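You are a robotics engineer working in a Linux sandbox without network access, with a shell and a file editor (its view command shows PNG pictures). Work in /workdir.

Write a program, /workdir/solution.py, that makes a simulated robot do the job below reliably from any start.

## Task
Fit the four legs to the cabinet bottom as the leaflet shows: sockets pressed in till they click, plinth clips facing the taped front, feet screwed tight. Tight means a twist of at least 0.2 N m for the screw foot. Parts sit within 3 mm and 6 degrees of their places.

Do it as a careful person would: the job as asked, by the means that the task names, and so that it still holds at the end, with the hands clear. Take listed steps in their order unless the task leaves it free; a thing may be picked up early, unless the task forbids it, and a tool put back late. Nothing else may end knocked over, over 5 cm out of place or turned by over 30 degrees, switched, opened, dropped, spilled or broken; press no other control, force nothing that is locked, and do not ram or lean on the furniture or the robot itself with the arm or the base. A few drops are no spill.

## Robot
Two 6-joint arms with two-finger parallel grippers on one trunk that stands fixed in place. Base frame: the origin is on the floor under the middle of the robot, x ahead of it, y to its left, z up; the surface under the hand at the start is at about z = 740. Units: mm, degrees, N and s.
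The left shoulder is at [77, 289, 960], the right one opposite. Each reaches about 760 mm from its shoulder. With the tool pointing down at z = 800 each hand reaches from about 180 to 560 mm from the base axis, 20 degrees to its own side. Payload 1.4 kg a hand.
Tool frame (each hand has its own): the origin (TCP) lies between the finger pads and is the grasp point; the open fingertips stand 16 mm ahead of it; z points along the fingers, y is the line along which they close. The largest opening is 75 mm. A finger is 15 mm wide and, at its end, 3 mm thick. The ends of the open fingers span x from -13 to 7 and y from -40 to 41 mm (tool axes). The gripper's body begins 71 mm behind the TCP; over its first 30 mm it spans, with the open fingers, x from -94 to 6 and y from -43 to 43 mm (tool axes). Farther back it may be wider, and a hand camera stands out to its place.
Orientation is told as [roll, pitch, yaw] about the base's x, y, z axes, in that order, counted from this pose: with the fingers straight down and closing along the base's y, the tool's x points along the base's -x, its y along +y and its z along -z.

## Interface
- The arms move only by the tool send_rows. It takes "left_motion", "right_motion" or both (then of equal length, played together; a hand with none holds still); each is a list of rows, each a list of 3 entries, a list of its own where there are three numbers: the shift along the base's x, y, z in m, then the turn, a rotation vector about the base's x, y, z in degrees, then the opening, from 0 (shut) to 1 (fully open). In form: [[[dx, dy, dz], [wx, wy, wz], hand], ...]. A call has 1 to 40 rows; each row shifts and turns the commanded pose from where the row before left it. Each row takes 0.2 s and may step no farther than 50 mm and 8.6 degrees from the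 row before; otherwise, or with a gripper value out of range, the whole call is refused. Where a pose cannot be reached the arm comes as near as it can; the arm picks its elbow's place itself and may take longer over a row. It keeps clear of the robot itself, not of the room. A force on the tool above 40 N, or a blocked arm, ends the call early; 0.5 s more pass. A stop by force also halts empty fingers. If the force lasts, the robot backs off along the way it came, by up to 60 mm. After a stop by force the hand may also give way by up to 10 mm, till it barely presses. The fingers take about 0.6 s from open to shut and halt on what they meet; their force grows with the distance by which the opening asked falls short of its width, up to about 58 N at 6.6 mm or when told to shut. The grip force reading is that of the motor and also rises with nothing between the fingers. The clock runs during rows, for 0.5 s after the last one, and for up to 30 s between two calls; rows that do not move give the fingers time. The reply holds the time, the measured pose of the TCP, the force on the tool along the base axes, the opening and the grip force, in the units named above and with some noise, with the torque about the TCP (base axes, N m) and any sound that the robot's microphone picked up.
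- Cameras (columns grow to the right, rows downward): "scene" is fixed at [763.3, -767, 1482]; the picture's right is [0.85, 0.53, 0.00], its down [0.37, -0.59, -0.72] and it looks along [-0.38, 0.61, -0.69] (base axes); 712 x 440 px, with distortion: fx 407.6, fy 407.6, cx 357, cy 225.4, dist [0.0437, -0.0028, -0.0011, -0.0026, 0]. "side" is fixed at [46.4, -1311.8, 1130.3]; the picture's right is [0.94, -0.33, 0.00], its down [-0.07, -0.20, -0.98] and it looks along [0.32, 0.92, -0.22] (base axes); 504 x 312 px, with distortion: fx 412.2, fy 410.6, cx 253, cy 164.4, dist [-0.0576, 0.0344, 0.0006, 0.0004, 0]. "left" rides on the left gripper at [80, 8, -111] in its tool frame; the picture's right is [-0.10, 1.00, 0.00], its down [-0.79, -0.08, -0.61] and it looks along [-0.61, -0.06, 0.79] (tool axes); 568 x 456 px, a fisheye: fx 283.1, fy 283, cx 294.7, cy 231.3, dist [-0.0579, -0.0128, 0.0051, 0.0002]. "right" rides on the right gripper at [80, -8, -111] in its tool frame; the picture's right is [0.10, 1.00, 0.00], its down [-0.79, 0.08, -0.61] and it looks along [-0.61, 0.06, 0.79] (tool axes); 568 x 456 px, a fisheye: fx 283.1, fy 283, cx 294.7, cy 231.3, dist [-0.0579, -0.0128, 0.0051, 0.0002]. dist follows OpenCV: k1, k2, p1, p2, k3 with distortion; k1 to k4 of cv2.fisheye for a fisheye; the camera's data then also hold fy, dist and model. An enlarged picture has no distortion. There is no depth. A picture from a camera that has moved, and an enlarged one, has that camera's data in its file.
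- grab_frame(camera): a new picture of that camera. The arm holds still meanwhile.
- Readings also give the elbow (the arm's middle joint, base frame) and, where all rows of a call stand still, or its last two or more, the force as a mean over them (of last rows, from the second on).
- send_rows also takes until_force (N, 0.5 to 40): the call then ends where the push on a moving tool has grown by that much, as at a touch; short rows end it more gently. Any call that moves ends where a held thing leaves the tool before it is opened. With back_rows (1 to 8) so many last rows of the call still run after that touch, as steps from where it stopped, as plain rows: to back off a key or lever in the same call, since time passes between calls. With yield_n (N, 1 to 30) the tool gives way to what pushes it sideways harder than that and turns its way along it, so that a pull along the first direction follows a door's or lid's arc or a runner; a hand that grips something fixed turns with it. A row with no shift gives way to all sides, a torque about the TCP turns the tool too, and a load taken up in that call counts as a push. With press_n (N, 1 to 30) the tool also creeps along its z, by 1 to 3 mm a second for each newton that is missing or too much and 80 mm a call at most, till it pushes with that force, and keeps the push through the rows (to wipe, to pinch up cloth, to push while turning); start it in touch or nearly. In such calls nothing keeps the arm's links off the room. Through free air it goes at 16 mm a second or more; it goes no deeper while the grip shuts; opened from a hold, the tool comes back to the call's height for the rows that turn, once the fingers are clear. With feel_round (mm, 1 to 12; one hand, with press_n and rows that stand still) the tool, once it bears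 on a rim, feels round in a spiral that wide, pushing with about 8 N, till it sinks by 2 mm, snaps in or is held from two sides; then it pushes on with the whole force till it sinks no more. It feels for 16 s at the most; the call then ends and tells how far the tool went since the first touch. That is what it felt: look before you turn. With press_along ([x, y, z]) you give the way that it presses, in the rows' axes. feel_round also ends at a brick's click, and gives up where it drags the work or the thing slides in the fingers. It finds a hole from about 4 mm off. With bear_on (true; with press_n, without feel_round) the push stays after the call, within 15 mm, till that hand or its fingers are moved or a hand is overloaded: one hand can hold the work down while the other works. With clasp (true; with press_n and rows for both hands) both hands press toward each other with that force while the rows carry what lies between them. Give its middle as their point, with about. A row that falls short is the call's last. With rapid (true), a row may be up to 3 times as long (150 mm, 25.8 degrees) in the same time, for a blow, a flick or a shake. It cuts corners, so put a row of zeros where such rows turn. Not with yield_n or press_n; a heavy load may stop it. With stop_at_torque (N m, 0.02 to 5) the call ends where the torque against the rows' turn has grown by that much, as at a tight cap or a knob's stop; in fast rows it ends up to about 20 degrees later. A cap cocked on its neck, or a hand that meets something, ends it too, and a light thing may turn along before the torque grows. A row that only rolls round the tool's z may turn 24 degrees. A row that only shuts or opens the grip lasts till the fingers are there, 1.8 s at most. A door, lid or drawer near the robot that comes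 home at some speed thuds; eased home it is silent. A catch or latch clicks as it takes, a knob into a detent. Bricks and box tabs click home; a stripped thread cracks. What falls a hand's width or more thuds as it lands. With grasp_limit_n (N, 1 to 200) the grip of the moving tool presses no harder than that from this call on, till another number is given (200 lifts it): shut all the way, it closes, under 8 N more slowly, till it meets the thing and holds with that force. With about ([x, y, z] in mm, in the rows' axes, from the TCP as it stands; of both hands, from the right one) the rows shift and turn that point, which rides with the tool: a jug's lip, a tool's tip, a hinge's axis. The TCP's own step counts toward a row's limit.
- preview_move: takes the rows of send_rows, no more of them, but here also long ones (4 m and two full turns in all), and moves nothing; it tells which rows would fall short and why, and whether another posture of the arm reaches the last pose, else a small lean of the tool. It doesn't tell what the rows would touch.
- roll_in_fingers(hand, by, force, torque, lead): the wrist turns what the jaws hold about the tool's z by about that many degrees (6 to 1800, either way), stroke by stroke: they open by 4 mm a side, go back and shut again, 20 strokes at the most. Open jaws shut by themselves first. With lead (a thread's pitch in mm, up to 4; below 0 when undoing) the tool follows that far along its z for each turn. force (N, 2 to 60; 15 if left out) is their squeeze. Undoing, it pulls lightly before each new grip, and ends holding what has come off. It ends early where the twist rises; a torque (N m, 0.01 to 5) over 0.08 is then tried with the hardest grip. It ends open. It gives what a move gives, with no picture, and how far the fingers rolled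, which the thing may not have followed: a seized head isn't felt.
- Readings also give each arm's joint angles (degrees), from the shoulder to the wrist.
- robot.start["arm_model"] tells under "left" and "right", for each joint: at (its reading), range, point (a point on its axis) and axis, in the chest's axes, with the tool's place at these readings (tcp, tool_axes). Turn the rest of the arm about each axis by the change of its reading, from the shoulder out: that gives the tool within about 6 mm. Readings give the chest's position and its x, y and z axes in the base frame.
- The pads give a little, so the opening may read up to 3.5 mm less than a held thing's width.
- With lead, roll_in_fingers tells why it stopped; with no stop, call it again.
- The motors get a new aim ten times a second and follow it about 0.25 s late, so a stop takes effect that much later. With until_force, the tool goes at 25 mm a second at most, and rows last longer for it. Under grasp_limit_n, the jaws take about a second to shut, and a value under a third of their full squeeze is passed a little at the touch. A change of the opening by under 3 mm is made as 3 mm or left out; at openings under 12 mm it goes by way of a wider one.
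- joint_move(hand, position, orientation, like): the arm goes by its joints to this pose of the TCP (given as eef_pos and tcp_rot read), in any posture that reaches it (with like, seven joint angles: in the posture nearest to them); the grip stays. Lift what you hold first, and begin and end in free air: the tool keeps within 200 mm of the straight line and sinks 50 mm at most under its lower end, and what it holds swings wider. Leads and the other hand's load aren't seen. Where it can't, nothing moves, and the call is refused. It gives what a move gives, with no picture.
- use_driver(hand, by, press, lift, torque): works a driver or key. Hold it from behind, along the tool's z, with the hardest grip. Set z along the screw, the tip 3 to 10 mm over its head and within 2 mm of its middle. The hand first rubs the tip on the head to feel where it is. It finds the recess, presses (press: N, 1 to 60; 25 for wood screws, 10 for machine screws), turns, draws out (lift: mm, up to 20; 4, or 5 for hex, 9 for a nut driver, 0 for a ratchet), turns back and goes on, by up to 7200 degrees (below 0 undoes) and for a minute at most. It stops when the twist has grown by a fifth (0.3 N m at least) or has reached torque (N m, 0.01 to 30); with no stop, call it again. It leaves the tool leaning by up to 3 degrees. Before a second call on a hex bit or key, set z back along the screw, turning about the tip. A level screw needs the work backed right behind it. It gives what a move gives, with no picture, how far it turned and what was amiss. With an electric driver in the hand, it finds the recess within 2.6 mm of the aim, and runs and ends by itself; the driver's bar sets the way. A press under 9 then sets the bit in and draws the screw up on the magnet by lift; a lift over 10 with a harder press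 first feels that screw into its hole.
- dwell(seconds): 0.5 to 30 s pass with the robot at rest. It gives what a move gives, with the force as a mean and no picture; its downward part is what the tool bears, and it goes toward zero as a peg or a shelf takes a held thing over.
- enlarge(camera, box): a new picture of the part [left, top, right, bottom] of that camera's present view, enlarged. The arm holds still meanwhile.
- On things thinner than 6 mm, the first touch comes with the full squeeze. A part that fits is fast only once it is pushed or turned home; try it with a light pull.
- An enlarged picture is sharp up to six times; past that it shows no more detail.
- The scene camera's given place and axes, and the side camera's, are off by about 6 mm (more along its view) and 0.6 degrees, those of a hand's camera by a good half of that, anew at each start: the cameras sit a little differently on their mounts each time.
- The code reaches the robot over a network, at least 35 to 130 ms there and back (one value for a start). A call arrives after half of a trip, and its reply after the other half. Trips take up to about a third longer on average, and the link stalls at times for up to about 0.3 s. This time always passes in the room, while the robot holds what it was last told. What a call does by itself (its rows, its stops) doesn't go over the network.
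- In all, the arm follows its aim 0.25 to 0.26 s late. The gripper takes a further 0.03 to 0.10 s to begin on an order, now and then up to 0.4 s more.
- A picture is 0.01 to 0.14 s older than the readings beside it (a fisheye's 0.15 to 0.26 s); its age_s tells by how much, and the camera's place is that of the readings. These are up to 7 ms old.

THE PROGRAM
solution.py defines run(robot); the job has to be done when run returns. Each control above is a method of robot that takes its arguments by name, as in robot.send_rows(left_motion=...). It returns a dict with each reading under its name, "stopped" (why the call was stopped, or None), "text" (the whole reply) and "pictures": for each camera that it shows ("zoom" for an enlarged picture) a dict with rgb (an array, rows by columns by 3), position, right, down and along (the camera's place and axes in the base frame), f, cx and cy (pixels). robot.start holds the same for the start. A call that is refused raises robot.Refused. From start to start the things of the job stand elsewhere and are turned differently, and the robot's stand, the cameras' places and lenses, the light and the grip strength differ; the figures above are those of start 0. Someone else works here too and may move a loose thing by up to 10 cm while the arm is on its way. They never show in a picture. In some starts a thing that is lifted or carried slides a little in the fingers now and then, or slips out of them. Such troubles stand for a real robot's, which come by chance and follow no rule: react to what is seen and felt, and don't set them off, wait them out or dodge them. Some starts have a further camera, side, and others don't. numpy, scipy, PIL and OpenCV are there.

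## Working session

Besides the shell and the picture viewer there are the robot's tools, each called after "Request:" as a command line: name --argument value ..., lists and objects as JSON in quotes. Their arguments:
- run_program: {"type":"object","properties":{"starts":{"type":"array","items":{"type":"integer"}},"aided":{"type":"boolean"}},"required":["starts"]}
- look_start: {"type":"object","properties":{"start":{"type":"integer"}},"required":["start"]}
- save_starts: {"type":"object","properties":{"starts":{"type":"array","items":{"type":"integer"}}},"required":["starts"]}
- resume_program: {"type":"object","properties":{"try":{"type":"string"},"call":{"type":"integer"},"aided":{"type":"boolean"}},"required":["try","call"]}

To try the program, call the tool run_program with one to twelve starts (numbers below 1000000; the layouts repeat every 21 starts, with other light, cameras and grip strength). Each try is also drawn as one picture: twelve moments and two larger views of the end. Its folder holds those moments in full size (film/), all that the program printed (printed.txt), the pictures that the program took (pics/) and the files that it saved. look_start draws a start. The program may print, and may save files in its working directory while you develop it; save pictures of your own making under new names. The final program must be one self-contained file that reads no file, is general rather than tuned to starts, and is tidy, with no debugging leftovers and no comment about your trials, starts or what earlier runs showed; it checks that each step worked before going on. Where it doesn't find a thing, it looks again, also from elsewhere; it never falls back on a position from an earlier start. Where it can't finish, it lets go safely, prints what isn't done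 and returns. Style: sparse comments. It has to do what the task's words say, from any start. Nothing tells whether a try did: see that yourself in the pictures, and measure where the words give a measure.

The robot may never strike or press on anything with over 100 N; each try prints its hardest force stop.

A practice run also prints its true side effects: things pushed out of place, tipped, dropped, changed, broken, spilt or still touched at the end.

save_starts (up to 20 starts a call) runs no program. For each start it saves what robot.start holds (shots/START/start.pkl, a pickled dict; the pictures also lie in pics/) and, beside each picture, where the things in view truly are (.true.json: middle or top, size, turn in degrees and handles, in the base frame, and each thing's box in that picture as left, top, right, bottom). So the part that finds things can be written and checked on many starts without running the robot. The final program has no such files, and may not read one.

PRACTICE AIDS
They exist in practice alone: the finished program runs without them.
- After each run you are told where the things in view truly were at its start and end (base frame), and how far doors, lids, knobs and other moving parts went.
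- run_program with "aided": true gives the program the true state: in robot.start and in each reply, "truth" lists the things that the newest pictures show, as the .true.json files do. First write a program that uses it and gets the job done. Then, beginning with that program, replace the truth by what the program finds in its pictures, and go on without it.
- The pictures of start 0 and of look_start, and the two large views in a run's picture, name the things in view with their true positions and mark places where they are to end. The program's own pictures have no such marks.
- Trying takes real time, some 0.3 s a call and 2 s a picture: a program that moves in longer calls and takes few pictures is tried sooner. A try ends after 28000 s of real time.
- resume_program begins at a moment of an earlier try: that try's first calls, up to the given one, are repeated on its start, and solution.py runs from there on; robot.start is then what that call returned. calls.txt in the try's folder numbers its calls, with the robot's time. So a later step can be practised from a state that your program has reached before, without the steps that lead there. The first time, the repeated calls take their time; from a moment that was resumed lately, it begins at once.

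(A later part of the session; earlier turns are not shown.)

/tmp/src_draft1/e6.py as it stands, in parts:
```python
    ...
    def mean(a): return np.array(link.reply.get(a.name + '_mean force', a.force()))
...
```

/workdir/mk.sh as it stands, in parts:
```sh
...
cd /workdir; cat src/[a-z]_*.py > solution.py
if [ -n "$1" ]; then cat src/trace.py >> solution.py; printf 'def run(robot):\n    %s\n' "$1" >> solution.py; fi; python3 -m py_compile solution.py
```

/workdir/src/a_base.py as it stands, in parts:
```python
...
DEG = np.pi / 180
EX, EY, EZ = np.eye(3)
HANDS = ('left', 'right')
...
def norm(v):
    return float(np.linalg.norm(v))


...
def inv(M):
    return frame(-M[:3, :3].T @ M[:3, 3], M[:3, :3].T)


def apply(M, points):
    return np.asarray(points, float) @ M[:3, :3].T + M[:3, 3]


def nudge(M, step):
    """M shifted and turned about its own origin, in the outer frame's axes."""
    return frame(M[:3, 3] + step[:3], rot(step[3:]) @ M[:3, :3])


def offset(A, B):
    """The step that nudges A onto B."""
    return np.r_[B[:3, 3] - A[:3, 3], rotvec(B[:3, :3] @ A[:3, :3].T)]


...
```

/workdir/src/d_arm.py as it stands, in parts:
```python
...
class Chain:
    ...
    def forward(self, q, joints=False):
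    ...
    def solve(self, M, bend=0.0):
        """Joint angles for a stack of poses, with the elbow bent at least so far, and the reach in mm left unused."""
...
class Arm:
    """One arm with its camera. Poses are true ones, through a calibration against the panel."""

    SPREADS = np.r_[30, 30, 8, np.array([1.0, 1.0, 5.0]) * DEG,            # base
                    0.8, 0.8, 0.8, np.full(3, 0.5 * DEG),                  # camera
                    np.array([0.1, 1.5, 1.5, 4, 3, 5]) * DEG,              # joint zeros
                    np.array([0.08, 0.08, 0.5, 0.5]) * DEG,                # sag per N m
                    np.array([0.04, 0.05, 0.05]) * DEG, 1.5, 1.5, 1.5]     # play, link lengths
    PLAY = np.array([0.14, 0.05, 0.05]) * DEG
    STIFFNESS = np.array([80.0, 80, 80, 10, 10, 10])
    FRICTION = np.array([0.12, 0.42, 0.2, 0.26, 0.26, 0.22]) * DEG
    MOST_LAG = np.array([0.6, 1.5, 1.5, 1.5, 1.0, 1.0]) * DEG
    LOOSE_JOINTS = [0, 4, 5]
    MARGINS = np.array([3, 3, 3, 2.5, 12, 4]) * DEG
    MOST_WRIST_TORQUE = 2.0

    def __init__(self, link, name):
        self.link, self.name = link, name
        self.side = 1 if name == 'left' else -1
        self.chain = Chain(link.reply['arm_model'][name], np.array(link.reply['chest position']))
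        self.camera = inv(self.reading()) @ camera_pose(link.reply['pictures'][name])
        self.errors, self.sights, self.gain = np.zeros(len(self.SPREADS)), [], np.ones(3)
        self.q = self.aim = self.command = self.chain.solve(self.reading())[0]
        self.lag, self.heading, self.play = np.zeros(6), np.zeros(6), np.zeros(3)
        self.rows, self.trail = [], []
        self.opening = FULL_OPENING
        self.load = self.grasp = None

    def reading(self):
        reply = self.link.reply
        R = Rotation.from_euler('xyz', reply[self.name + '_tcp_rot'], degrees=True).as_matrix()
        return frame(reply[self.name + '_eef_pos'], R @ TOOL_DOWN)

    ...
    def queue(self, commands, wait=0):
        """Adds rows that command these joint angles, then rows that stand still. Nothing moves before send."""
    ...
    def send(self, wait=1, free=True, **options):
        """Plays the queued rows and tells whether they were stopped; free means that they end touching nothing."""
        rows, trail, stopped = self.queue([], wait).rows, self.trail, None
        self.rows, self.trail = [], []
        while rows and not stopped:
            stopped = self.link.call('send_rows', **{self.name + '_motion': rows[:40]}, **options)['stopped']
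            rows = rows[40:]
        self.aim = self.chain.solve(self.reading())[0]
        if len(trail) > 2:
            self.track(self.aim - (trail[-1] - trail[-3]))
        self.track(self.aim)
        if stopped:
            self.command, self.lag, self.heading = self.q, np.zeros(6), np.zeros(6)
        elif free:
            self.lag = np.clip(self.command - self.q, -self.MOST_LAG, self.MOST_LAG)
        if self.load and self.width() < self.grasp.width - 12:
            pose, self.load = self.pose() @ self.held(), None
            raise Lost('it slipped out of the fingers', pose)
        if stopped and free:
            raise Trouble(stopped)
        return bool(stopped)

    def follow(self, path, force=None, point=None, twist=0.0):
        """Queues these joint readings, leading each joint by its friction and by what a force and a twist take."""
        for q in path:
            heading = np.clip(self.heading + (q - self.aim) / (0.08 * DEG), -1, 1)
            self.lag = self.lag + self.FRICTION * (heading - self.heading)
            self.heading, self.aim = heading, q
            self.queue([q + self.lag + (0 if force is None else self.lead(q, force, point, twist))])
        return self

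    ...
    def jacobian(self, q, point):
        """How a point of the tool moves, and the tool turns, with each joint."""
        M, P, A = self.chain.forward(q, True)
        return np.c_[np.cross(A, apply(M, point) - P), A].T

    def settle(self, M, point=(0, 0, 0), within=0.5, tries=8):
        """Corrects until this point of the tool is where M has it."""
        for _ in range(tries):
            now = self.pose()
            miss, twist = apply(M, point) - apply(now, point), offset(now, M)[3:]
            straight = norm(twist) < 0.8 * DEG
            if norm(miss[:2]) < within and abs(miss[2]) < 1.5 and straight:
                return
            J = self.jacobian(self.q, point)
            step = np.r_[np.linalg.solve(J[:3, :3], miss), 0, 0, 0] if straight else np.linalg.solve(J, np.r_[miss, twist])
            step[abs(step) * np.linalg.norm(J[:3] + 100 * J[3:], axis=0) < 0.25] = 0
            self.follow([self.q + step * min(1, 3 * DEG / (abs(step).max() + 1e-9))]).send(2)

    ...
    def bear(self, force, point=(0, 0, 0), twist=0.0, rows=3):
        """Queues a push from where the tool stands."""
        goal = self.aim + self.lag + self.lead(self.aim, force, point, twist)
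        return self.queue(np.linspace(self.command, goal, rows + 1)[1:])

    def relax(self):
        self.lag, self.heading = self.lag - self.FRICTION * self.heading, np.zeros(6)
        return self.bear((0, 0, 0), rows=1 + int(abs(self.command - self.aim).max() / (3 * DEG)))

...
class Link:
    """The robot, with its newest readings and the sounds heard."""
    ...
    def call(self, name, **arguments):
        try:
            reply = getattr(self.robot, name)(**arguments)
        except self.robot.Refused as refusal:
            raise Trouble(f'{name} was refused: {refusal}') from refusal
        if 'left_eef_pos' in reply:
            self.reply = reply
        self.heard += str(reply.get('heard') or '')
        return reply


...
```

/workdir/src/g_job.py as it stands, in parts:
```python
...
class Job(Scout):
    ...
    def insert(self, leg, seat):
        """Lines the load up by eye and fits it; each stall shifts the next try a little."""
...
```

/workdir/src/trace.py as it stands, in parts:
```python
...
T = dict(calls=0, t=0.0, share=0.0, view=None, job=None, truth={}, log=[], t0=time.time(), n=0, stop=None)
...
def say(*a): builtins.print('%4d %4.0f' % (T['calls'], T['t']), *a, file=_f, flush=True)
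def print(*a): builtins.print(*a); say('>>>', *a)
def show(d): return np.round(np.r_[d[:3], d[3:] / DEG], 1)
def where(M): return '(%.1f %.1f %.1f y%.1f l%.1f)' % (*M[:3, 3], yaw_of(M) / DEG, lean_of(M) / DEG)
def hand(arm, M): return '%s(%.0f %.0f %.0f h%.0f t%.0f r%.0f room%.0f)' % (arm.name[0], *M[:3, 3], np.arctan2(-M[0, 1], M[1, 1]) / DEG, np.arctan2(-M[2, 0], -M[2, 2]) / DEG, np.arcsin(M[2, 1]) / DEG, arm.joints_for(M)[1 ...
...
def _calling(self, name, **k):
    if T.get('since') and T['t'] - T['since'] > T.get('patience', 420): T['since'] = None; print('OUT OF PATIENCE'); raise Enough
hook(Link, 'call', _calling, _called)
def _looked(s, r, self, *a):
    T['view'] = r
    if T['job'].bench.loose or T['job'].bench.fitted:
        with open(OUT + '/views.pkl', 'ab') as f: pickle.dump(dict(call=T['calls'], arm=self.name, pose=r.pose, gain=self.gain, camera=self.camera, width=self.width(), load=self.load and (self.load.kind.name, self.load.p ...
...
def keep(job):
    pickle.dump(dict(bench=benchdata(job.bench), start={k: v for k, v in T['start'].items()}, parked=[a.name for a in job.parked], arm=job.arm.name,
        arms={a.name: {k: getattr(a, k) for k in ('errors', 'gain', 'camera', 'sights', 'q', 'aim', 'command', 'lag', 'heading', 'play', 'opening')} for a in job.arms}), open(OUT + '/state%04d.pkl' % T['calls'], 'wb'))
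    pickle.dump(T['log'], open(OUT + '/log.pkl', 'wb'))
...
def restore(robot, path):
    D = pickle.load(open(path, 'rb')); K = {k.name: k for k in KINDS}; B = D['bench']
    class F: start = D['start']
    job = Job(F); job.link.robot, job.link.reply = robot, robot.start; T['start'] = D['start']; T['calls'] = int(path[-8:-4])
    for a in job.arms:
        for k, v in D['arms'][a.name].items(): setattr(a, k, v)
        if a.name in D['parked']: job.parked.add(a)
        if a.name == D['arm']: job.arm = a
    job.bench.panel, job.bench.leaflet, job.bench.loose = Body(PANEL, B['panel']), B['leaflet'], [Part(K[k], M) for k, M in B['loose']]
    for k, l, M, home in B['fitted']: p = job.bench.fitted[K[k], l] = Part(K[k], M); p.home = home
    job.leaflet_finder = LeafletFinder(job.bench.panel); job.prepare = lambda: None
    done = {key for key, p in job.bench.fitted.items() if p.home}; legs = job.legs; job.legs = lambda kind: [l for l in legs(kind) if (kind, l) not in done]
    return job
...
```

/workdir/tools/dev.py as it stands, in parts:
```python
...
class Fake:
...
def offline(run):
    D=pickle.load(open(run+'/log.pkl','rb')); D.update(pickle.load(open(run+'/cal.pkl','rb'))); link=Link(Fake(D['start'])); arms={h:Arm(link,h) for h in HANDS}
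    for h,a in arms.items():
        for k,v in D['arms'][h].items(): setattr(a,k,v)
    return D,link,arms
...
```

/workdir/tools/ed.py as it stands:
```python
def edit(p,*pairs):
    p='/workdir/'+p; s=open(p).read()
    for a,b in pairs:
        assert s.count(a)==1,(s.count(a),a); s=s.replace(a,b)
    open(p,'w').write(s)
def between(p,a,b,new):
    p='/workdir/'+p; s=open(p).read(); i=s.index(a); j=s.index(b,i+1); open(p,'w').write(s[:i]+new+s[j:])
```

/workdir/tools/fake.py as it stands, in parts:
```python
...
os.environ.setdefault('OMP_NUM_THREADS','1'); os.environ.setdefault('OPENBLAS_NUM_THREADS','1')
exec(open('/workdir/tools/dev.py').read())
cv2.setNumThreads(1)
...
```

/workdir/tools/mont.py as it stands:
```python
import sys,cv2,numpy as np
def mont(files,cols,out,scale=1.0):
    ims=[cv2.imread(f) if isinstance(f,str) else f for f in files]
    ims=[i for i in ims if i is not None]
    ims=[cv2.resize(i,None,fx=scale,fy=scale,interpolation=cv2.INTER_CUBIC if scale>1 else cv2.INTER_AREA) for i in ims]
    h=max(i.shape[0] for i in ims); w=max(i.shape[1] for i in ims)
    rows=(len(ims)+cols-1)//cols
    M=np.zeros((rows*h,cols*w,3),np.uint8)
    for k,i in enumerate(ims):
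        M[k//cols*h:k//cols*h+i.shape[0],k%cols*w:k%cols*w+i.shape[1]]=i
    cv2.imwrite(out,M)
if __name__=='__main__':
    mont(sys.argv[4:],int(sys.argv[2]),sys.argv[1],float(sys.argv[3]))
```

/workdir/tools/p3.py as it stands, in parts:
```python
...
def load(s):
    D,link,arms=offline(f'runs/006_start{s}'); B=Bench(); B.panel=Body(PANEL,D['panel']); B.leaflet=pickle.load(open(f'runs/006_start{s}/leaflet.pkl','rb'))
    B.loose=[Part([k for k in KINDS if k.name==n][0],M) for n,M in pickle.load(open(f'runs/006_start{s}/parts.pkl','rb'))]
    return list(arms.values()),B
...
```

```bash
cd /workdir && for s in 0 19 17 7 13; do echo "== $s"; grep -h " reach \|blocked\| choose" runs/016_start$s/dev.txt | awk '/choose/{c=$0; sub(/.*\) [lr]\(/,"",c); h=$0; sub(/\([^(]*$/,"",h); h=substr(h,length(h),1)} /reach/{print h, $0, substr(c,1,32)} /blocked/{if(!b[$8]++) print}' | cut -c1-130 | head -24; done
```

```text
== 0
l   78  157  reach True [ 0.5  1.2 -0.5  0.2 -0.   0.3] 476 276 786 h17 t26 r0 room120) 
l   96  188  reach True [ 0.2 -0.7  0.9 -0.   0.  -0.4] 571 395 785 h66 t45 r-0 room65) 
 104  203    ! stopped in row 4 (left hand): the arm was blocked; the commanded pose is now the measured  
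r  113  223  reach True [-0.  -0.9  0.  -0.3  0.2  0.2] 529 -96 786 h22 t21 r-1 room64) 
l  124  244  reach True [-0.2  1.2 -0.1  0.4 -0.  -0.1] 473 387 785 h6 t5 r0 room83) w38
l  150  291  reach True [ 0.9 -0.4  3.4 -0.1  0.  -0.4] 579 302 785 h6 t20 r0 room56) w3
r  176  336  reach True [ 0.4  0.7 -0.5 -0.1 -0.1  0.1] 349 -72 781 h82 t0 r0 room93) w3
== 19
l   78  152  reach True [ 0.5  0.4 -0.9  0.1  0.4 -0. ] 489 353 784 h55 t40 r-0 room83) 
  87  167    ! stopped in row 4 (left hand): the arm was blocked; the commanded pose is now the measured  
r   96  187  reach True [-1.1  0.2  2.7  0.1  0.1 -0.4] 521 -104 786 h34 t21 r-0 room67)
l  107  207  reach True [-1.5  0.3 -1.6 -0.2  0.3  0.1] 392 362 784 h55 t15 r-0 room110)
l  132  252  reach True [ 0.2  1.3  0.8 -0.4 -0.1 -0.3] 384 267 784 h55 t15 r-0 room103)
l  153  287  reach True [-1.5  1.3 -1.5  0.1  0.6 -0.1] 481 258 784 h55 t5 r-0 room74) w
r  174  324  reach True [ 0.7  0.4  1.4 -0.1  0.2  0.2] 364 -245 811 h62 t20 r-0 room87)
== 17
l   88  210  reach True [ 0.9  0.4  2.4 -0.1 -0.3  0. ] 550 367 784 h-6 t40 r0 room131) 
 104  233    ! stopped in row 4 (left hand): the arm was blocked; the commanded pose is now the measured  
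l  112  245  reach True [ 0.6 -0.9 -1.  -0.2 -0.2 -0.1] 646 100 786 h-2 t45 r-1 room42) 
l  121  258  reach True [-1.2 -1.1 -3.1 -0.   0.7 -0.1] 646 100 783 h-2 t45 r-1 room43) 
l  130  278  reach True [-1.3 -1.2 -1.4 -0.2  0.3 -0.2] 540 271 785 h54 t20 r-0 room64) 
r  145  312  reach True [ 0.3  2.9  1.1 -0.3 -0.1  0.5] 428 -29 790 h44 t25 r-12 room133
 162  336    ! stopped in row 4 (right hand): the arm was blocked; the commanded pose is now the measured snap
l  169  354  reach True [ 0.6 -0.1  3.1  0.  -0.2  0. ] 670 231 779 h-30 t35 r11 room22)
== 7
l   78  176  reach True [-0.8 -1.2  0.3 -0.   0.2 -0.4] 515 378 784 h-75 t-5 r0 room65) 
r   90  206  reach True [-0.1  0.   0.5 -0.1  0.  -0.2] 440 -6 789 h79 t30 r-11 room128)
 101  223    ! stopped in row 4 (right hand): the arm was blocked; the commanded pose is now the measured 
r  110  239  reach False [ 2.3  3.   5.9  0.3 -0.4  0.3] 651 -92 784 h2 t46 r0 room34) w3
r  116  252  reach True [ 0.2 -0.  -2.  -0.1  0.4 -0.1] 651 -94 784 h62 t50 r-0 room14) 
r  126  267  reach True [-2.2 -1.2 -1.7 -0.   0.4  0. ] 653 -94 784 h62 t55 r0 room23) w
r  136  282  reach True [ 0.4 -2.   3.7 -0.  -0.4  0.2] 652 -93 781 h63 t55 r1 room22) w
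l  147  305  reach True [ 1.8  1.4 -0.3  0.2 -0.3 -0.2] 536 268 783 h5 t40 r0 room114) w
 157  321    ! stopped in row 4 (left hand): the arm was blocked; the commanded pose is now the measured  
l  164  331  reach True [ 1.1 -0.6  2.5  0.   0.1 -0.4] 645 93 786 h2 t40 r-0 room34) w3
l  173  345  reach True [ 2.4  1.5  3.4  0.5 -0.3  0.2] 645 92 787 h2 t39 r-0 room31) w3
l  183  360  reach True [0.9 0.1 3.3 0.  0.1 0.1] 646 93 786 h2 t39 r-2 room31) w3
l  193  375  reach True [-0.6 -0.1 -1.8  0.3  0.6 -0. ] 647 93 787 h2 t39 r-2 room28) w3
l  202  389  reach True [-1.5  0.2 -2.8  0.4  0.5 -0.5] 648 93 785 h2 t38 r-2 room26) w3
l  212  404  reach True [-1.5 -1.3 -3.4  0.1  0.4 -0.2] 648 93 784 h2 t38 r-1 room24) w3
l  219  419  reach True [ 0.7  0.3  0.9  0.1 -0.3 -0.1] 650 94 783 h-58 t50 r-2 room33) 
l  229  434  reach True [-1.1  0.1  2.1  0.1  0.  -0. ] 650 92 783 h-58 t50 r-2 room32) 
l  239  450  reach True [ 0.3 -0.5  2.4  0.   0.   0.2] 651 92 783 h-58 t49 r-3 room28) 
l  251  472  reach True [-1.4  0.4  0.8  0.1  0.2  0. ] 651 92 781 h-58 t49 r-2 room29) 
l  261  487  reach True [-0.4  0.7 -2.4  0.3  0.4  0.3] 651 91 781 h-59 t49 r-2 room29) 
l  271  503  reach True [-1.9  0.5  1.1 -0.   0.3  0.1] 652 91 782 h-59 t49 r-2 room27) 
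l  280  516  reach True [-0.3 -0.3 -2.7  0.   0.3 -0. ] 652 90 782 h-59 t49 r-2 room26) 
l  289  530  reach True [-0.7  0.1 -1.2 -0.2  0.1  0.2] 653 91 783 h-59 t49 r-2 room25) 
l  299  545  reach True [-1.5 -0.  -3.1 -0.   0.7 -0.3] 654 90 782 h-59 t49 r-3 room22) 
== 13
l   77  158  reach True [-0.6 -0.7 -1.2 -0.1  0.2 -0.3] 568 315 784 h9 t40 r0 room128) w
  85  171    ! stopped in row 4 (left hand): the arm was blocked; the commanded pose is now the measured  
l   92  180  reach True [-1.6  0.1 -0.3 -0.1  0.1 -0.1] 651 110 785 h-10 t41 r-1 room34)
l  102  194  reach True [-2.7 -0.6 -3.5  0.1  0.2 -0.2] 652 110 785 h-10 t41 r-1 room34)
l  110  206  reach False [-3.9  1.6 -4.8  0.3  0.9  0.1] 652 109 785 h-10 t40 r-0 room31)
l  116  214  reach True [-1.7  0.6 -2.6  0.2  0.7 -0.1] 652 109 785 h-10 t40 r-0 room31)
l  126  228  reach False [-1.8  2.1 -6.8  0.6  0.5 -0.1] 653 109 785 h-10 t39 r-0 room26)
l  132  237  reach True [-1.  -0.3 -0.8 -0.   0.4 -0.1] 653 109 785 h-10 t39 r-1 room26)
l  142  251  reach True [-0.2  0.1  1.7 -0.1  0.1  0.1] 654 108 786 h-10 t39 r-0 room25)
l  152  265  reach True [-0.2  0.5  2.4  0.1 -0.1  0.2] 654 108 786 h-10 t44 r0 room44) 
l  161  278  reach False [-3.7  1.  -5.6  0.2  0.6  0. ] 655 109 783 h-10 t43 r1 room41) 
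l  165  285  reach False [-4.2  2.8 -7.3  0.5  1.   0.1] 655 108 784 h-10 t43 r0 room41) 
l  172  296  reach True [1.3 0.5 0.5 0.3 0.4 0.1] 655 109 784 h-10 t43 r-1 room41)
l  181  309  reach True [-0.3 -0.3  0.  -0.   0.2 -0.2] 655 109 784 h-10 t43 r-1 room41)
l  191  323  reach True [ 0.8 -0.5  3.4 -0.  -0.2 -0.1] 656 108 784 h-11 t43 r-1 room39)
l  202  339  reach True [ 1.9 -0.6 -2.8  0.  -0.1 -0.1] 656 108 783 h-10 t42 r0 room36) 
l  211  352  reach True [ 0.2 -0.4  3.5 -0.2 -0.2 -0.1] 657 108 783 h-11 t42 r0 room35) 
l  221  365  reach True [ 0.3 -0.5  2.1  0.1 -0.1 -0.1] 658 107 783 h-11 t43 r0 room35) 
l  231  379  reach True [-1.6  0.6 -0.7  0.1  0.2 -0.1] 658 107 782 h-11 t42 r0 room34) 
l  241  394  reach True [ 0.7 -0.5 -1.3 -0.   0.3  0.1] 659 107 783 h-11 t43 r0 room34) 
l  255  416  reach True [-0.8 -0.8  1.1 -0.  -0.1  0.2] 659 107 782 h-11 t42 r0 room33) 
l  266  435  reach True [ 1.4  0.7  2.7  0.1 -0.1 -0. ] 553 408 783 h9 t50 r0 room129) w
r  291  478  reach True [ 0.1 -0.7  0.7 -0.1 -0.  -0.1] 624 -78 785 h49 t41 r1 room31) w
 293  482    ! stopped in row 4 (right hand): the arm was blocked; the commanded pose is now the measured 
```

```bash
cd /workdir && cut -c1-175 runs/016_start17/dev.txt | sed -n '1,110p' | awk '{$1=$1};1'
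```

```text
25 50 calibrated left 12 0.94 (540.0 10.0 758.0 y-92.0 l0.0)
35 67 survey (1,) c(457 377 l1) s(553 367 l1) s(543 273 l1) c(447 283 l0) s(704 367 l21)
60 134 calibrated right 11 0.81 (540.0 10.0 758.0 y-92.0 l0.0)
70 150 survey (-1,) c(457 377 l1) s(553 367 l1) s(543 273 l1) c(447 283 l0) s(704 367 l21) t(452 -382 l0) f(562 -330 l0) t(406 -253 l0) f(652 -340 l1) f(533 -452 l0) t(514
73 180 panel [1. 0.9 0. 0. 0. 0. ] 0.98
83 196 survey (1, 15) c(457 377 l1) s(553 367 l1) s(543 273 l1) c(447 283 l0) s(704 367 l21) t(452 -382 l0) f(562 -330 l0) t(406 -253 l0) f(652 -340 l1) f(533 -452 l0) t(51
83 196 == socket (-92, 104) real 430
83 196 choose (552.9 367.4 760.3 y83.7 l0.9) l(551 367 782 h-6 t40 r1 room132) w38 cpu 0.1
85 206 loose [-1. -0.3 2. -0.6 -0. -0. ] 0.94 TRUE d[ 2.2 -0. -0.7] y-97.0 t0
85 206 choose (551.9 367.1 762.2 y83.7 l0.3) l(550 367 784 h-6 t40 r0 room131) w38 cpu 0.0
88 210 reach True [ 0.9 0.4 2.4 -0.1 -0.3 0. ]
89 212 squeeze True F[-1. -0.4 0.4] T0.02 w37.2
90 213 dest (True, '(648.1 99.3 758.0 y88.0 l0.0)', 'l(648 99 782 h-2 t40 r-0 room23)') cpu 0.0
92 217 load False [ 0. -0.1 0.2 0.2 0.8 0. ] 0.81 TRUE d[-3.5 -3.2 -0. ] y-93.0 t1
92 217 seat [-0.9 0.9 0.2 0. 0. 0.2] 0.95 [-0.6 0.6 -0.1 0.1 -0.1 0.2]
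103 231 sink True [-2.1 1.1 11.2 0.5 0.4 -0.1] -> [-2.2 -1. 2.9 -0.3 1.2 -0.3] calls 2 F[-9.3 3.7 9.5] T-0.05 w37.2
104 233 ! stopped in row 4 (left hand): the arm was blocked; the commanded pose is now the measured
105 235 press False [-0.3 -1.2 3.7 -0.7 1.4 -0.2] F[-3. 2.6 2.2] T-0.02 w37.2
105 235 release (-91.6 102.8 3.9 y180.0 l1.6) F[-3. 2.6 2.2] T-0.02 w37.2
107 238 fitted [-0. 0.3 6. -0.9 0.6 0.1] 0.95 TRUE d[-3.1 -1.7 -1.5] y-93.0 t1
107 238 choose (648.0 99.6 764.0 y88.2 l1.1) l(646 100 786 h-2 t44 r-1 room41) w38 cpu 0.0
109 240 loose [-0.2 -0.2 -0. -0. -0. 0. ] 0.93 TRUE d[-2.9 -1.6 -1.5] y-93.0 t1
109 240 choose (647.8 99.4 764.0 y88.2 l1.1) l(646 100 786 h-2 t45 r-1 room42) w38 cpu 0.0
112 245 reach True [ 0.6 -0.9 -1. -0.2 -0.2 -0.1]
113 246 squeeze True F[-2.5 1.1 0.9] T0.00 w37.2
114 248 ! stopped in row 4 (left hand): the arm was blocked; the commanded pose is now the measured
115 250 press False [-0.8 -0.9 3. -1.6 0.1 0. ] F[-0.5 0. 3.3] T0.05 w37.2
115 250 release (-91.0 103.3 3.0 y-180.0 l1.6) F[-0.5 0. 3.3] T0.05 w37.2
117 253 fitted [ 0.2 -0. 4.5 -0.9 0.2 -0. ] 0.93 TRUE d[-3.3 -2.4 -2. ] y-93.0 t1
117 253 choose (648.3 99.3 762.5 y88.0 l0.9) l(646 100 784 h-2 t45 r-1 room43) w38 cpu 0.0
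119 254 loose [-0.4 -0. -0.7 -0. 0. -0. ] 0.94 TRUE d[-2.9 -2.4 -1.2] y-93.0 t1
119 254 choose (647.9 99.2 761.7 y88.0 l0.9) l(646 100 783 h-2 t45 r-1 room43) w38 cpu 0.0
121 258 reach True [-1.2 -1.1 -3.1 -0. 0.7 -0.1]
122 259 squeeze True F[ 1.5 -0.7 2.4] T0.03 w37.2
123 261 ! stopped in row 5 (left hand): the arm was blocked; the commanded pose is now the measured snap
123 261 press True [ 0.6 0.1 1.9 -0.4 0.9 0.4] F[ 2.8 -1.8 -0.6] T0.05 w37.2
123 261 release (-92.1 104.6 1.9 y-179.6 l1.0) F[ 2.8 -1.8 -0.6] T0.05 w37.2
125 264 fitted [ 1. 0.5 1.9 -0.2 0.4 0.1] 0.94 TRUE d[-3.2 -2.8 -1.4] y-93.0 t1
125 264 == socket (92, 104) real 578
125 264 choose (542.9 273.5 759.9 y83.8 l0.9) l(541 271 783 h54 t21 r0 room63) w38 cpu 2.1
127 271 loose [-1. -0.6 1.9 -0.5 0. -0.1] 0.90 TRUE d[ 0.2 -0.9 -0.3] y-97.0 t0
127 271 choose (541.9 272.9 761.8 y83.7 l0.5) l(540 271 785 h54 t20 r-0 room64) w38 cpu 2.1
130 278 reach True [-1.3 -1.2 -1.4 -0.2 0.3 -0.2]
131 280 squeeze True F[2.7 0.4 0.4] T-0.04 w37.2
132 281 dest (False, '(433.5 -33.6 768.3 y73.0 l23.3)', 'l(432 -29 789 h45 t-0 r-11 room68)') cpu 2.0
134 287 load False [-2.3 0.3 1. -0.3 3.5 -1.3] 0.83 TRUE d[-8.4 0.7 2.2] y-108.0 t24
138 292 release (48.2 -108.9 9.5 y164.7 l23.7) F[-0.9 1.5 2.1] T-0.01 w37.2
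139 295 choose (433.5 -33.6 768.3 y73.0 l23.3) r(434 -27 789 h45 t25 r-11 room128) w38 cpu 0.1
142 305 loose [-6.4 -1.7 0.8 0.2 -0.3 -1.5] 0.72 TRUE d[-5.2 2.2 -0.9] y-110.0 t23
142 305 choose (427.1 -35.3 769.1 y71.5 l23.0) r(428 -29 790 h44 t25 r-12 room133) w38 cpu 0.0
145 312 reach True [ 0.3 2.9 1.1 -0.3 -0.1 0.5]
146 314 squeeze True F[-0.1 -0.3 -0.2] T-0.02 w37.2
147 315 dest (True, '(641.7 -84.6 758.0 y88.0 l0.0)', 'r(642 -85 782 h58 t45 r0 room27)') cpu 0.0
149 318 load False [ 0. -0.2 1.2 0.2 -2.9 0.1] 0.88 TRUE d[-6. -1.7 -1.2] y-93.0 t2
149 318 seat [-0.4 0. 0.3 0. 0. 0.1] 0.71 [-0.6 -0.2 0.6 -0.1 0.2 0.1]
160 332 sink True [-1.4 -0.3 11.3 -0.2 0.1 -0.1] -> [-1.8 -1.5 5.2 -0.5 0.6 -0.2] calls 2 F[0.8 0.3 6.7] T-0.03 w37.2
162 336 ! stopped in row 4 (right hand): the arm was blocked; the commanded pose is now the measured snap
162 336 press True [ 0.1 0.7 1.5 0.2 0.5 -0.1] F[ 1.8 0.8 -2.2] T-0.02 w37.2
162 336 release (91.3 103.7 1.8 y-180.0 l0.5) F[ 1.8 0.8 -2.2] T-0.02 w37.2
164 339 fitted [0.2 0.4 2. 0.2 0.5 0.2] 0.96 TRUE d[-6. -1.7 -1.5] y-93.0 t1
164 339 == socket (-92, -104) real 750
164 339 choose (664.9 237.0 761.9 y-53.0 l27.0) l(669 230 781 h-26 t32 r14 room15) w38 cpu 1.7
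167 350 loose [ 2.4 -0.3 -1.8 -3.8 -1.4 -4.4] 0.81 TRUE d[-1.1 -1.9 -0.9] y-59.0 t23
167 350 choose (667.3 236.8 760.1 y-57.6 l23.0) l(670 231 779 h-30 t35 r11 room22) w38 cpu 0.0
169 354 reach True [ 0.6 -0.1 3.1 0. -0.2 0. ]
170 356 squeeze True F[-3.3 0.1 0.7] T-0.02 w37.2
171 357 dest (True, '(440.2 106.5 758.0 y-92.0 l0.0)', 'l(440 108 781 h-62 t55 r-0 room78)') cpu 0.0
173 361 load False [-0.3 -0.3 -0. 0.5 -0. -0.6] 0.69 TRUE d[-2.8 1.8 -0.9] y-94.0 t1
173 361 seat [-0. 0.9 0.2 0. 0. 0.2] 0.72 [ 0.3 1.2 -0.1 0.1 0.1 0.2]
182 373 sink True [ 0.4 -0.3 14.3 -0.1 -0.2 -0.2] -> [-0.7 0.5 3.6 0.4 -0.1 0.1] calls 2 F[-1.3 1.9 9.9] T-0.19 w37.2
183 374 ! None snap
183 374 press True [-2.8 0.9 -3.2 0.8 0.6 -0.1] F[-0.2 1.2 14.8] T-0.17 w37.2
183 374 release (-93.6 -106.9 -3.0 y0.1 l1.0) F[-0.2 1.2 14.8] T-0.17 w37.2
185 378 fitted [ 1.1 0.3 1.3 0.2 -0.8 -0. ] 0.64 TRUE d[-3.1 2.2 -0.8] y-93.0 t1
185 378 == socket (92, -104) real 830
185 378 >>> socket at (92, -104): none can be reached.
195 397 survey (1, 15) c(457 377 l1) c(447 283 l0) t(452 -382 l0) f(562 -330 l0) t(406 -253 l0) f(652 -340 l1) f(533 -452 l0) t(514 -246 l0) f(632 -518 l0) t(725 -167 l0) s(
195 397 >>> socket at (92, -104): none can be reached.
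205 422 survey (1, 15) c(457 377 l1) c(447 283 l0) t(452 -382 l0) f(562 -330 l0) t(406 -253 l0) f(652 -340 l1) f(533 -452 l0) t(514 -246 l0) f(632 -518 l0) t(725 -167 l0) s(
205 422 >>> socket at (92, -104): none can be reached.
215 446 survey (1, 15) c(457 377 l1) c(447 283 l0) t(452 -382 l0) f(562 -330 l0) t(406 -253 l0) f(652 -340 l1) f(533 -452 l0) t(514 -246 l0) f(632 -518 l0) t(725 -167 l0) s(
215 446 >>> socket at (92, -104): none can be reached.
225 468 survey (1, 15) c(457 377 l1) c(447 283 l0) t(452 -382 l0) f(562 -330 l0) t(406 -253 l0) f(652 -340 l1) f(533 -452 l0) t(514 -246 l0) f(632 -518 l0) t(725 -167 l0) s(
225 468 >>> socket at (92, -104): none can be reached.
235 496 survey (1, 15) c(457 377 l1) c(447 283 l0) t(452 -382 l0) f(562 -330 l0) t(406 -253 l0) f(652 -340 l1) f(533 -452 l0) t(514 -246 l0) f(632 -518 l0) t(725 -167 l0) s(
235 496 >>> socket at (92, -104): none can be reached.
245 520 survey (1, 15) c(457 377 l1) c(447 283 l0) t(452 -382 l0) f(562 -330 l0) t(406 -253 l0) f(652 -340 l1) f(533 -452 l0) t(514 -246 l0) f(632 -518 l0) t(725 -167 l0) s(
245 520 >>> socket at (92, -104): none can be reached.
245 520 >>> Giving up: the socket at (92, -104) could not be fitted.
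246 530 >>> Not done: socket at (92, -104), tube at (-92, -104), tube at (92, -104), tube at (-92, 104), tube at (92, 104), clip at (-92, -104), clip at (92, -104), foot at
246 530 END real 1143
```

```bash
cd /workdir && cat > /tmp/a4.py <<'E'
exec(open('/workdir/tools/dev.py').read())
np.set_printoptions(precision=2,suppress=True,linewidth=220)
D=[]
for d in sorted(glob.glob('runs/016_start*')+glob.glob('runs/006_start*')):
    try: L=pickle.load(open(d+'/log.pkl','rb')); S=pickle.load(open(sorted(glob.glob(d+'/state*.pkl'))[-1],'rb'))
    except Exception as e: continue
    link=Link(Fake(S['start'])); arms={h:Arm(link,h) for h in HANDS}
    cmd={h:arms[h].reading() for h in HANDS}; dirty={h:0 for h in HANDS}
    for n,name,k,r in L:
        if 'left_eef_pos' in r: link.reply=r
        if name!='send_rows': continue
        for h in HANDS:
            if h+'_motion' in k and not dirty[h]:
                A=arms[h]; Q=[A.chain.solve(cmd[h])[0]]
                for row in k[h+'_motion']: cmd[h]=nudge(cmd[h],np.r_[np.array(row[0])*1000,np.array(row[1])*DEG]); Q.append(A.chain.solve(cmd[h])[0])
                Q=np.array(Q); q=A.chain.solve(A.reading())[0]
                if r['stopped']: dirty[h]=1; continue
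                if norm(offset(A.reading(),cmd[h])[:3])>20 or len(Q)<5: continue
                M,P,Ax=A.chain.forward(q,True)
                w=np.array([14,10,8,9])/1000; c=np.array([(P[1]+P[2])/2,(P[2]+P[3])/2,(P[3]+P[4])/2,apply(M,(-30,0,-110))])
                m=[0]+[Ax[j]@np.cross(w[j-1:]@(c[j-1:]-P[j]),-EZ) for j in range(1,5)]+[0]
                for j in range(6):
                    dq=np.diff(Q[:,j]); dq=dq[abs(dq)>1e-5]
                    if not len(dq): continue
                    s=np.sign(dq[-1]); run=0
                    for x in dq[::-1]:
                        if np.sign(x)!=s: break
                        run+=abs(x)
                    if run>2.5*DEG: D.append((int(d.split('start')[1]),h=='left',j,s,m[j],(Q[-1,j]-q[j])/DEG,abs(dq[-1])/DEG))
D=np.array(D,float)
for j in range(6):
    X=D[D[:,2]==j]; s,m,y=X[:,3],X[:,4],X[:,5]
    cols=[s,np.ones(len(s))]+([s*abs(m),m,] if 0<j<5 else [])+[s*X[:,6]]
    A=np.array(cols).T; c=np.linalg.lstsq(A,y,rcond=None)[0]
    print(j,len(X),'m range',m.min().round(1),m.max().round(1),'coef',c,'rms %.2f'%(y-A@c).std(),'plain %.2f'%(y-s*Arm.FRICTION[j]/DEG).std())
    print('   per start',[(int(st),int(l),round(float(np.mean((y*s)[(X[:,0]==st)&(X[:,1]==l)])),2)) for st in np.unique(X[:,0]) for l in(0,1)])
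import matplotlib; matplotlib.use('Agg'); import matplotlib.pyplot as plt
f,ax=plt.subplots(1,3,figsize=(14,4))
for j in(1,2,3):
    X=D[D[:,2]==j]; ax[j-1].scatter(X[:,4],X[:,5],c=X[:,3],s=6,cmap='coolwarm'); ax[j-1].grid()
plt.savefig('/tmp/fr.png',dpi=75)
E
python3 /tmp/a4.py
```

```text
0 316 m range 0.0 0.0 coef [ 0.12 -0.05  0.01] rms 0.20 plain 0.20
   per start [(0, 0, 0.21), (0, 1, 0.15), (4, 0, 0.13), (4, 1, 0.09), (7, 0, 0.09), (7, 1, 0.14), (13, 0, 0.24), (13, 1, 0.14), (17, 0, 0.1), (17, 1, 0.04), (19, 0, 0.08), (19, 1, 0.12)]
1 343 m range 1.9 14.8 coef [-0.02  0.15  0.03 -0.02  0.07] rms 0.34 plain 0.36
   per start [(0, 0, 0.35), (0, 1, 0.44), (4, 0, 0.34), (4, 1, 0.26), (7, 0, 0.43), (7, 1, 0.42), (13, 0, 0.26), (13, 1, 0.36), (17, 0, 0.18), (17, 1, 0.44), (19, 0, 0.32), (19, 1, 0.38)]
2 333 m range 4.6 6.6 coef [ 0.36 -1.01 -0.05  0.13  0.06] rms 0.56 plain 0.56
   per start [(0, 0, 0.11), (0, 1, 0.28), (4, 0, 0.19), (4, 1, 0.14), (7, 0, 0.32), (7, 1, 0.18), (13, 0, -0.02), (13, 1, 0.12), (17, 0, 0.11), (17, 1, 0.18), (19, 0, 0.12), (19, 1, 0.24)]
3 326 m range -0.3 1.2 coef [ 0.2   0.39  0.09 -0.37 -0.01] rms 0.52 plain 0.54
   per start [(0, 0, 0.39), (0, 1, 0.27), (4, 0, 0.09), (4, 1, 0.2), (7, 0, 0.3), (7, 1, 0.24), (13, 0, 0.07), (13, 1, 0.14), (17, 0, 0.2), (17, 1, 0.22), (19, 0, 0.27), (19, 1, 0.33)]
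4 293 m range -0.3 0.3 coef [ 0.24 -0.08  0.39  0.38  0.02] rms 0.22 plain 0.22
   per start [(0, 0, 0.32), (0, 1, 0.26), (4, 0, 0.24), (4, 1, 0.31), (7, 0, 0.29), (7, 1, 0.28), (13, 0, 0.34), (13, 1, 0.33), (17, 0, 0.33), (17, 1, 0.25), (19, 0, 0.23), (19, 1, 0.23)]
5 319 m range 0.0 0.0 coef [ 0.13 -0.03  0.03] rms 0.23 plain 0.24
   per start [(0, 0, 0.22), (0, 1, 0.25), (4, 0, 0.14), (4, 1, 0.13), (7, 0, 0.2), (7, 1, 0.2), (13, 0, 0.25), (13, 1, 0.16), (17, 0, 0.28), (17, 1, 0.17), (19, 0, 0.13), (19, 1, 0.23)]Traceback (most recent call last):
  File "/tmp/a4.py", line 37, in <module>
    import matplotlib; matplotlib.use('Agg'); import matplotlib.pyplot as plt
    ^^^^^^^^^^^^^^^^^
ModuleNotFoundError: No module named 'matplotlib'
```

```bash
cd /workdir && cat > /tmp/a4.py <<'E'
exec(open('/workdir/tools/dev.py').read())
np.set_printoptions(precision=2,suppress=True,linewidth=220)
D=[];seg=0
for d in sorted(glob.glob('runs/016_start*')):
    L=pickle.load(open(d+'/log.pkl','rb')); S=pickle.load(open(sorted(glob.glob(d+'/state*.pkl'))[-1],'rb'))
    link=Link(Fake(S['start'])); arms={h:Arm(link,h) for h in HANDS}
    cmd={h:arms[h].reading() for h in HANDS}; sg={'left':seg,'right':seg+1}; seg+=2
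    for n,name,k,r in L:
        if 'left_eef_pos' in r: link.reply=r
        if name!='send_rows': continue
        for h in HANDS:
            if h+'_motion' in k:
                A=arms[h]; Q=[A.chain.solve(cmd[h])[0]]
                for row in k[h+'_motion']: cmd[h]=nudge(cmd[h],np.r_[np.array(row[0])*1000,np.array(row[1])*DEG]); Q.append(A.chain.solve(cmd[h])[0])
                Q=np.array(Q); q=A.chain.solve(A.reading())[0]
                if r['stopped']: cmd[h]=A.reading(); sg[h]=seg; seg+=1; continue
                if norm(offset(A.reading(),cmd[h])[:3])>22 or len(Q)<6 or A.reading()[2,3]<800 or A.chain.solve(cmd[h])[1]<15: continue
                M,P,Ax=A.chain.forward(q,True)
                w=np.array([14,10,8,9])/1000; c=np.array([(P[1]+P[2])/2,(P[2]+P[3])/2,(P[3]+P[4])/2,apply(M,(-30,0,-110))])
                m=[0]+[Ax[j]@np.cross(w[j-1:]@(c[j-1:]-P[j]),-EZ) for j in range(1,5)]+[0]
                Ji=np.linalg.inv(A.jacobian(q,(0,0,0))); Ji[:,3:]=Ji[:,3:]@M[:3,:3]*DEG
                for j in range(6):
                    dq=np.diff(Q[:,j]); dq=dq[abs(dq)>1e-5]
                    if not len(dq): continue
                    s=np.sign(dq[-1]); run=0
                    for x in dq[::-1]:
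                        if np.sign(x)!=s: break
                        run+=abs(x)
                    if run>2.5*DEG: D.append((sg[h],j,s,m[j],(Q[-1,j]-q[j])/DEG,abs(dq[-1])/DEG,*(Ji[j]/DEG)))
D=np.array(D,float); ok=[s for s in np.unique(D[:,0]) if (D[:,0]==s).sum()>60]; D=D[np.isin(D[:,0],ok)]
A=np.zeros((len(D),6*len(ok)+30))
for i,x in enumerate(D):
    k=ok.index(x[0]); A[i,6*k:6*k+6]=x[6:]; j=int(x[1]); A[i,6*len(ok)+5*j:][:5]=x[2],x[2]*abs(x[3]),0,x[3],x[2]*min(x[5],3)
y=D[:,4]; w=np.ones(len(y))
for _ in range(5):
    c=np.linalg.solve(A.T@(w[:,None]*A)+1e-3*np.eye(A.shape[1]),A.T@(w*y)); r=y-A@c; w=1/(1+(r/0.4)**2)
print(c[:-30].reshape(-1,6)); print(c[-30:].reshape(6,5)); print([np.std(r[D[:,1]==j]).round(2) for j in range(6)],[np.median(abs(r[D[:,1]==j])).round(2) for j in range(6)])
X=D[:,1]==1; z=(y-A[:,:-30]@c[:-30])
for lo in range(2,16,2):
    for s in(-1,1):
        k=X&(D[:,3]>=lo)&(D[:,3]<lo+2)&(D[:,2]==s); print(lo,s,k.sum(),np.round(np.percentile(z[k],[20,50,80]),2) if k.sum() else '',end=' | ')
    print()
E
python3 /tmp/a4.py
```

```text
[[-0.05 -0.09  0.68 -0.   -0.03  0.04]
 [-1.02  0.24  3.83 -0.46  0.07  0.06]
 [ 4.12 -7.98 11.25 -0.98 -1.65  0.61]
 [ 1.11 -0.07  0.37 -0.07 -0.04 -0.01]
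 [-0.11 -0.34  0.08 -0.03  0.    0.03]
 [ 0.26 -0.28  8.2   0.33 -1.18 -0.25]
 [-0.36 -2.09  0.69 -0.12  0.31  0.36]
 [ 0.5  -2.64  3.44 -0.28 -0.28 -1.54]
 [ 1.14 -0.33  1.51 -0.27 -0.18 -0.32]
 [ 1.77 -1.    0.77  0.04 -0.36 -0.4 ]
 [ 0.03 -0.53  0.21 -0.1  -0.02 -0.03]
 [-0.69 -0.03  0.71  0.11 -0.07 -0.08]
 [ 3.46 -2.2   7.03 -0.17 -1.35 -0.15]
 [ 0.1  -0.34  0.99  0.02 -0.14  0.03]
 [ 0.55 -0.58  1.99 -0.19  0.18  0.17]
 [ 4.14 -2.75  6.9  -0.02 -1.1  -0.46]
 [ 0.06  0.58  0.21 -0.12 -0.   -0.04]
 [ 0.35 -0.38  0.17  0.1  -0.03 -0.01]
 [-0.49 -1.19  8.91 -0.17 -1.38 -0.14]
 [ 7.92  1.32  7.24 -0.01 -1.62  0.23]
 [ 0.29  0.05  0.11  0.03  0.04 -0.02]
 [ 0.18  0.33  0.47 -0.07  0.   -0.11]]
[[ 0.12  0.    0.    0.    0.01]
 [-0.01  0.04  0.   -0.   -0.01]
 [ 0.62 -0.09  0.    0.01  0.04]
 [ 0.13  0.05  0.   -0.13  0.03]
 [ 0.24 -0.16  0.    0.2   0.06]
 [ 0.14  0.    0.    0.    0.03]]
[np.float64(0.17), np.float64(0.36), np.float64(0.6), np.float64(0.46), np.float64(0.34), np.float64(0.26)] [np.float64(0.1), np.float64(0.18), np.float64(0.29), np.float64(0.24), np.float64(0.11), np.float64(0.15)]
2 -1 11 [-0.35 -0.1   0.02] | 2 1 1 [0.04 0.04 0.04] | 
4 -1 57 [-0.45 -0.2  -0.04] | 4 1 2 [0.12 0.43 0.73] | 
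6 -1 81 [-0.54 -0.3  -0.08] | 6 1 19 [0.17 0.35 0.51] | 
8 -1 56 [-0.61 -0.41 -0.26] | 8 1 86 [0.17 0.31 0.57] | 
10 -1 62 [-0.62 -0.46 -0.33] | 10 1 123 [0.15 0.4  0.6 ] | 
12 -1 36 [-0.71 -0.57 -0.23] | 12 1 103 [0.24 0.53 1.03] | 
14 -1 9 [-0.98 -0.72  0.14] | 14 1 33 [-0.02  0.29  0.7 ] | 
```

```bash
cd /workdir && python3 - <<'E'
import sys; sys.path.insert(0,'tools')
from ed import *
edit('src/d_arm.py',
("""    FRICTION = np.array([0.12, 0.42, 0.2, 0.26, 0.26, 0.22]) * DEG
    MOST_LAG = np.array([0.6, 1.5, 1.5, 1.5, 1.0, 1.0]) * DEG
""","""    FRICTION = np.array([0.13, 0.2, 0.2, 0.24, 0.28, 0.2]) * DEG
    LOADED_FRICTION = np.array([0, 0.4, 0, 0, 0, 0]) * DEG                 # more, with the upper arm level
"""),
("self.lag, self.heading, self.play = np.zeros(6), np.zeros(6), np.zeros(3)","self.heading, self.play = np.zeros(6), np.zeros(3)"),
("""        if stopped:
            self.command, self.lag, self.heading = self.q, np.zeros(6), np.zeros(6)
        elif free:
            self.lag = np.clip(self.command - self.q, -self.MOST_LAG, self.MOST_LAG)
""","""        if stopped:
            self.heading = np.zeros(6)
        if stopped or free:
            self.command = self.q + self.lag()
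"""),
("""    def follow(self, path,""","""    def lag(self):
        \"\"\"How far friction keeps each joint behind its command.\"\"\"
        return self.heading * (self.FRICTION + self.LOADED_FRICTION * abs(np.sin(self.aim[1])))

    def follow(self, path,"""),
("""            heading = np.clip(self.heading + (q - self.aim) / (0.08 * DEG), -1, 1)
            self.lag = self.lag + self.FRICTION * (heading - self.heading)
            self.heading, self.aim = heading, q
            self.queue([q + self.lag + (0""","""            self.heading, self.aim = np.clip(self.heading + (q - self.aim) / (0.08 * DEG), -1, 1), q
            self.queue([q + self.lag() + (0"""),
("goal = self.aim + self.lag + self.lead","goal = self.aim + self.lag() + self.lead"),
("self.lag, self.heading = self.lag - self.FRICTION * self.heading, np.zeros(6)","self.heading = np.zeros(6)"),
("within=0.5, tries=8","within=0.8, tries=4"),
)
edit('src/trace.py',("'command', 'lag', 'heading'","'command', 'heading'"),("for k, v in D['arms'][a.name].items(): setattr(a, k, v)","for k, v in D['arms'][a.name].items(): k == 'lag' or setattr(a, k, v)"),
("def print(*a): builtins.print(*a); say('>>>', *a)","def print(*a):\n    say('>>>', *a)\n    if not str(a[0]).split(' ')[1:2] == ['at']: builtins.print(*a)"),
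("T.get('patience', 420)","T.get('patience', 330)"),
("def _looked(s, r, self, *a):\n","def _looked(s, r, self, *a):\n    if r is None: return\n"))
E
cat mk.sh; cat src/devlog.py | head -40; python3 - <<'E'
import json,glob
for s in (7,13,17,18):
    for f in glob.glob(f'/workdir/shots/{s}/pics/*scene.true.json'):
        print(s,[(t['name'],t['centre'],t.get('turn')) for t in json.load(open(f))['things'] if 'panel' in t['name']])
E
```

```text
#!/bin/bash
# mk.sh: clean build; mk.sh 'traced(robot, ...)': traced build
cd /workdir; cat src/[a-z]_*.py > solution.py
if [ -n "$1" ]; then cat src/trace.py >> solution.py; printf 'def run(robot):\n    %s\n' "$1" >> solution.py; fi; python3 -m py_compile solution.py
import pickle, time
LOG = []
_call = Link.call
def _logged(self, name, **kw):
    t = time.time(); r = _call(self, name, **kw)
    LOG.append((name, kw, {k: v for k, v in r.items() if k != 'pictures'}, time.time() - t)); return r
Link.call = _logged
np.set_printoptions(precision=2, suppress=True, linewidth=200)
_f = open('dev.txt', 'w')
def say(*a): print(*a, file=_f, flush=True)
def save(**kw): pickle.dump(dict(log=LOG, **kw), open('log.pkl', 'wb'))
def thin(v):
    return dict(raw=v.raw, pose=v.pose, focal=v.focal, centre=v.centre, model=v.model, dist=v.dist, reading=v.reading, play=v.play)
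def devboot(robot, s):
    D = pickle.load(open('/workdir/runs/006_start%d/cal.pkl' % s, 'rb'))
    class F: start = D['start']
    link = Link(F); arms = {h: Arm(link, h) for h in HANDS}; link.robot = robot; link.reply = robot.start
    for h, a in arms.items():
        for k, v in D['arms'][h].items(): setattr(a, k, v)
        a.q = a.command = a.chain.solve(a.reading())[0]; a.opening = a.width()
    return link, arms, Body(PANEL, D['panel'])
def show(d): return np.round(np.r_[d[:3], d[3:] / DEG], 2)
def extra(r): return ' | '.join(l for l in r['text'].split('\n') if not l.startswith(('left_', 'right_', 'chest', 't:', 'truth', 'left joints', 'right joints')))

def overlay(view,bodies,others=(),scale=1,gamma=0.7):
    im=(255*(view.raw[:,:,::-1]/255.)**gamma).astype(np.uint8)
    im=cv2.resize(im,None,fx=scale,fy=scale,interpolation=cv2.INTER_CUBIC)
    for b in bodies:
        e=Edges(view,b,[o for o in list(bodies)+list(others) if o not in view.riders],1)
        for u,o in zip(e.uv,e.outer) if e.count else ():
            x,y=np.rint((u+.5)*scale-.5).astype(int); im[max(y,0):y+2,max(x,0):x+2]=(0,255,0) if o else (255,0,255)
    return im
SNAP=[0]
def snap(tag,view,bodies,others=()):
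    SNAP[0]+=1; cv2.imwrite('s%03d_%s.jpg'%(SNAP[0],tag),overlay(view,bodies,others,1 if view.model!='fisheye' else 1.5))
7 [('bottom panel', [539.0, 3.0, 749.0], None)]
13 [('bottom panel', [535.0, 52.0, 749.0], None)]
17 [('bottom panel', [535.0, 11.0, 749.0], None)]
18 [('bottom panel', [530.0, -61.0, 749.0], None)]
```

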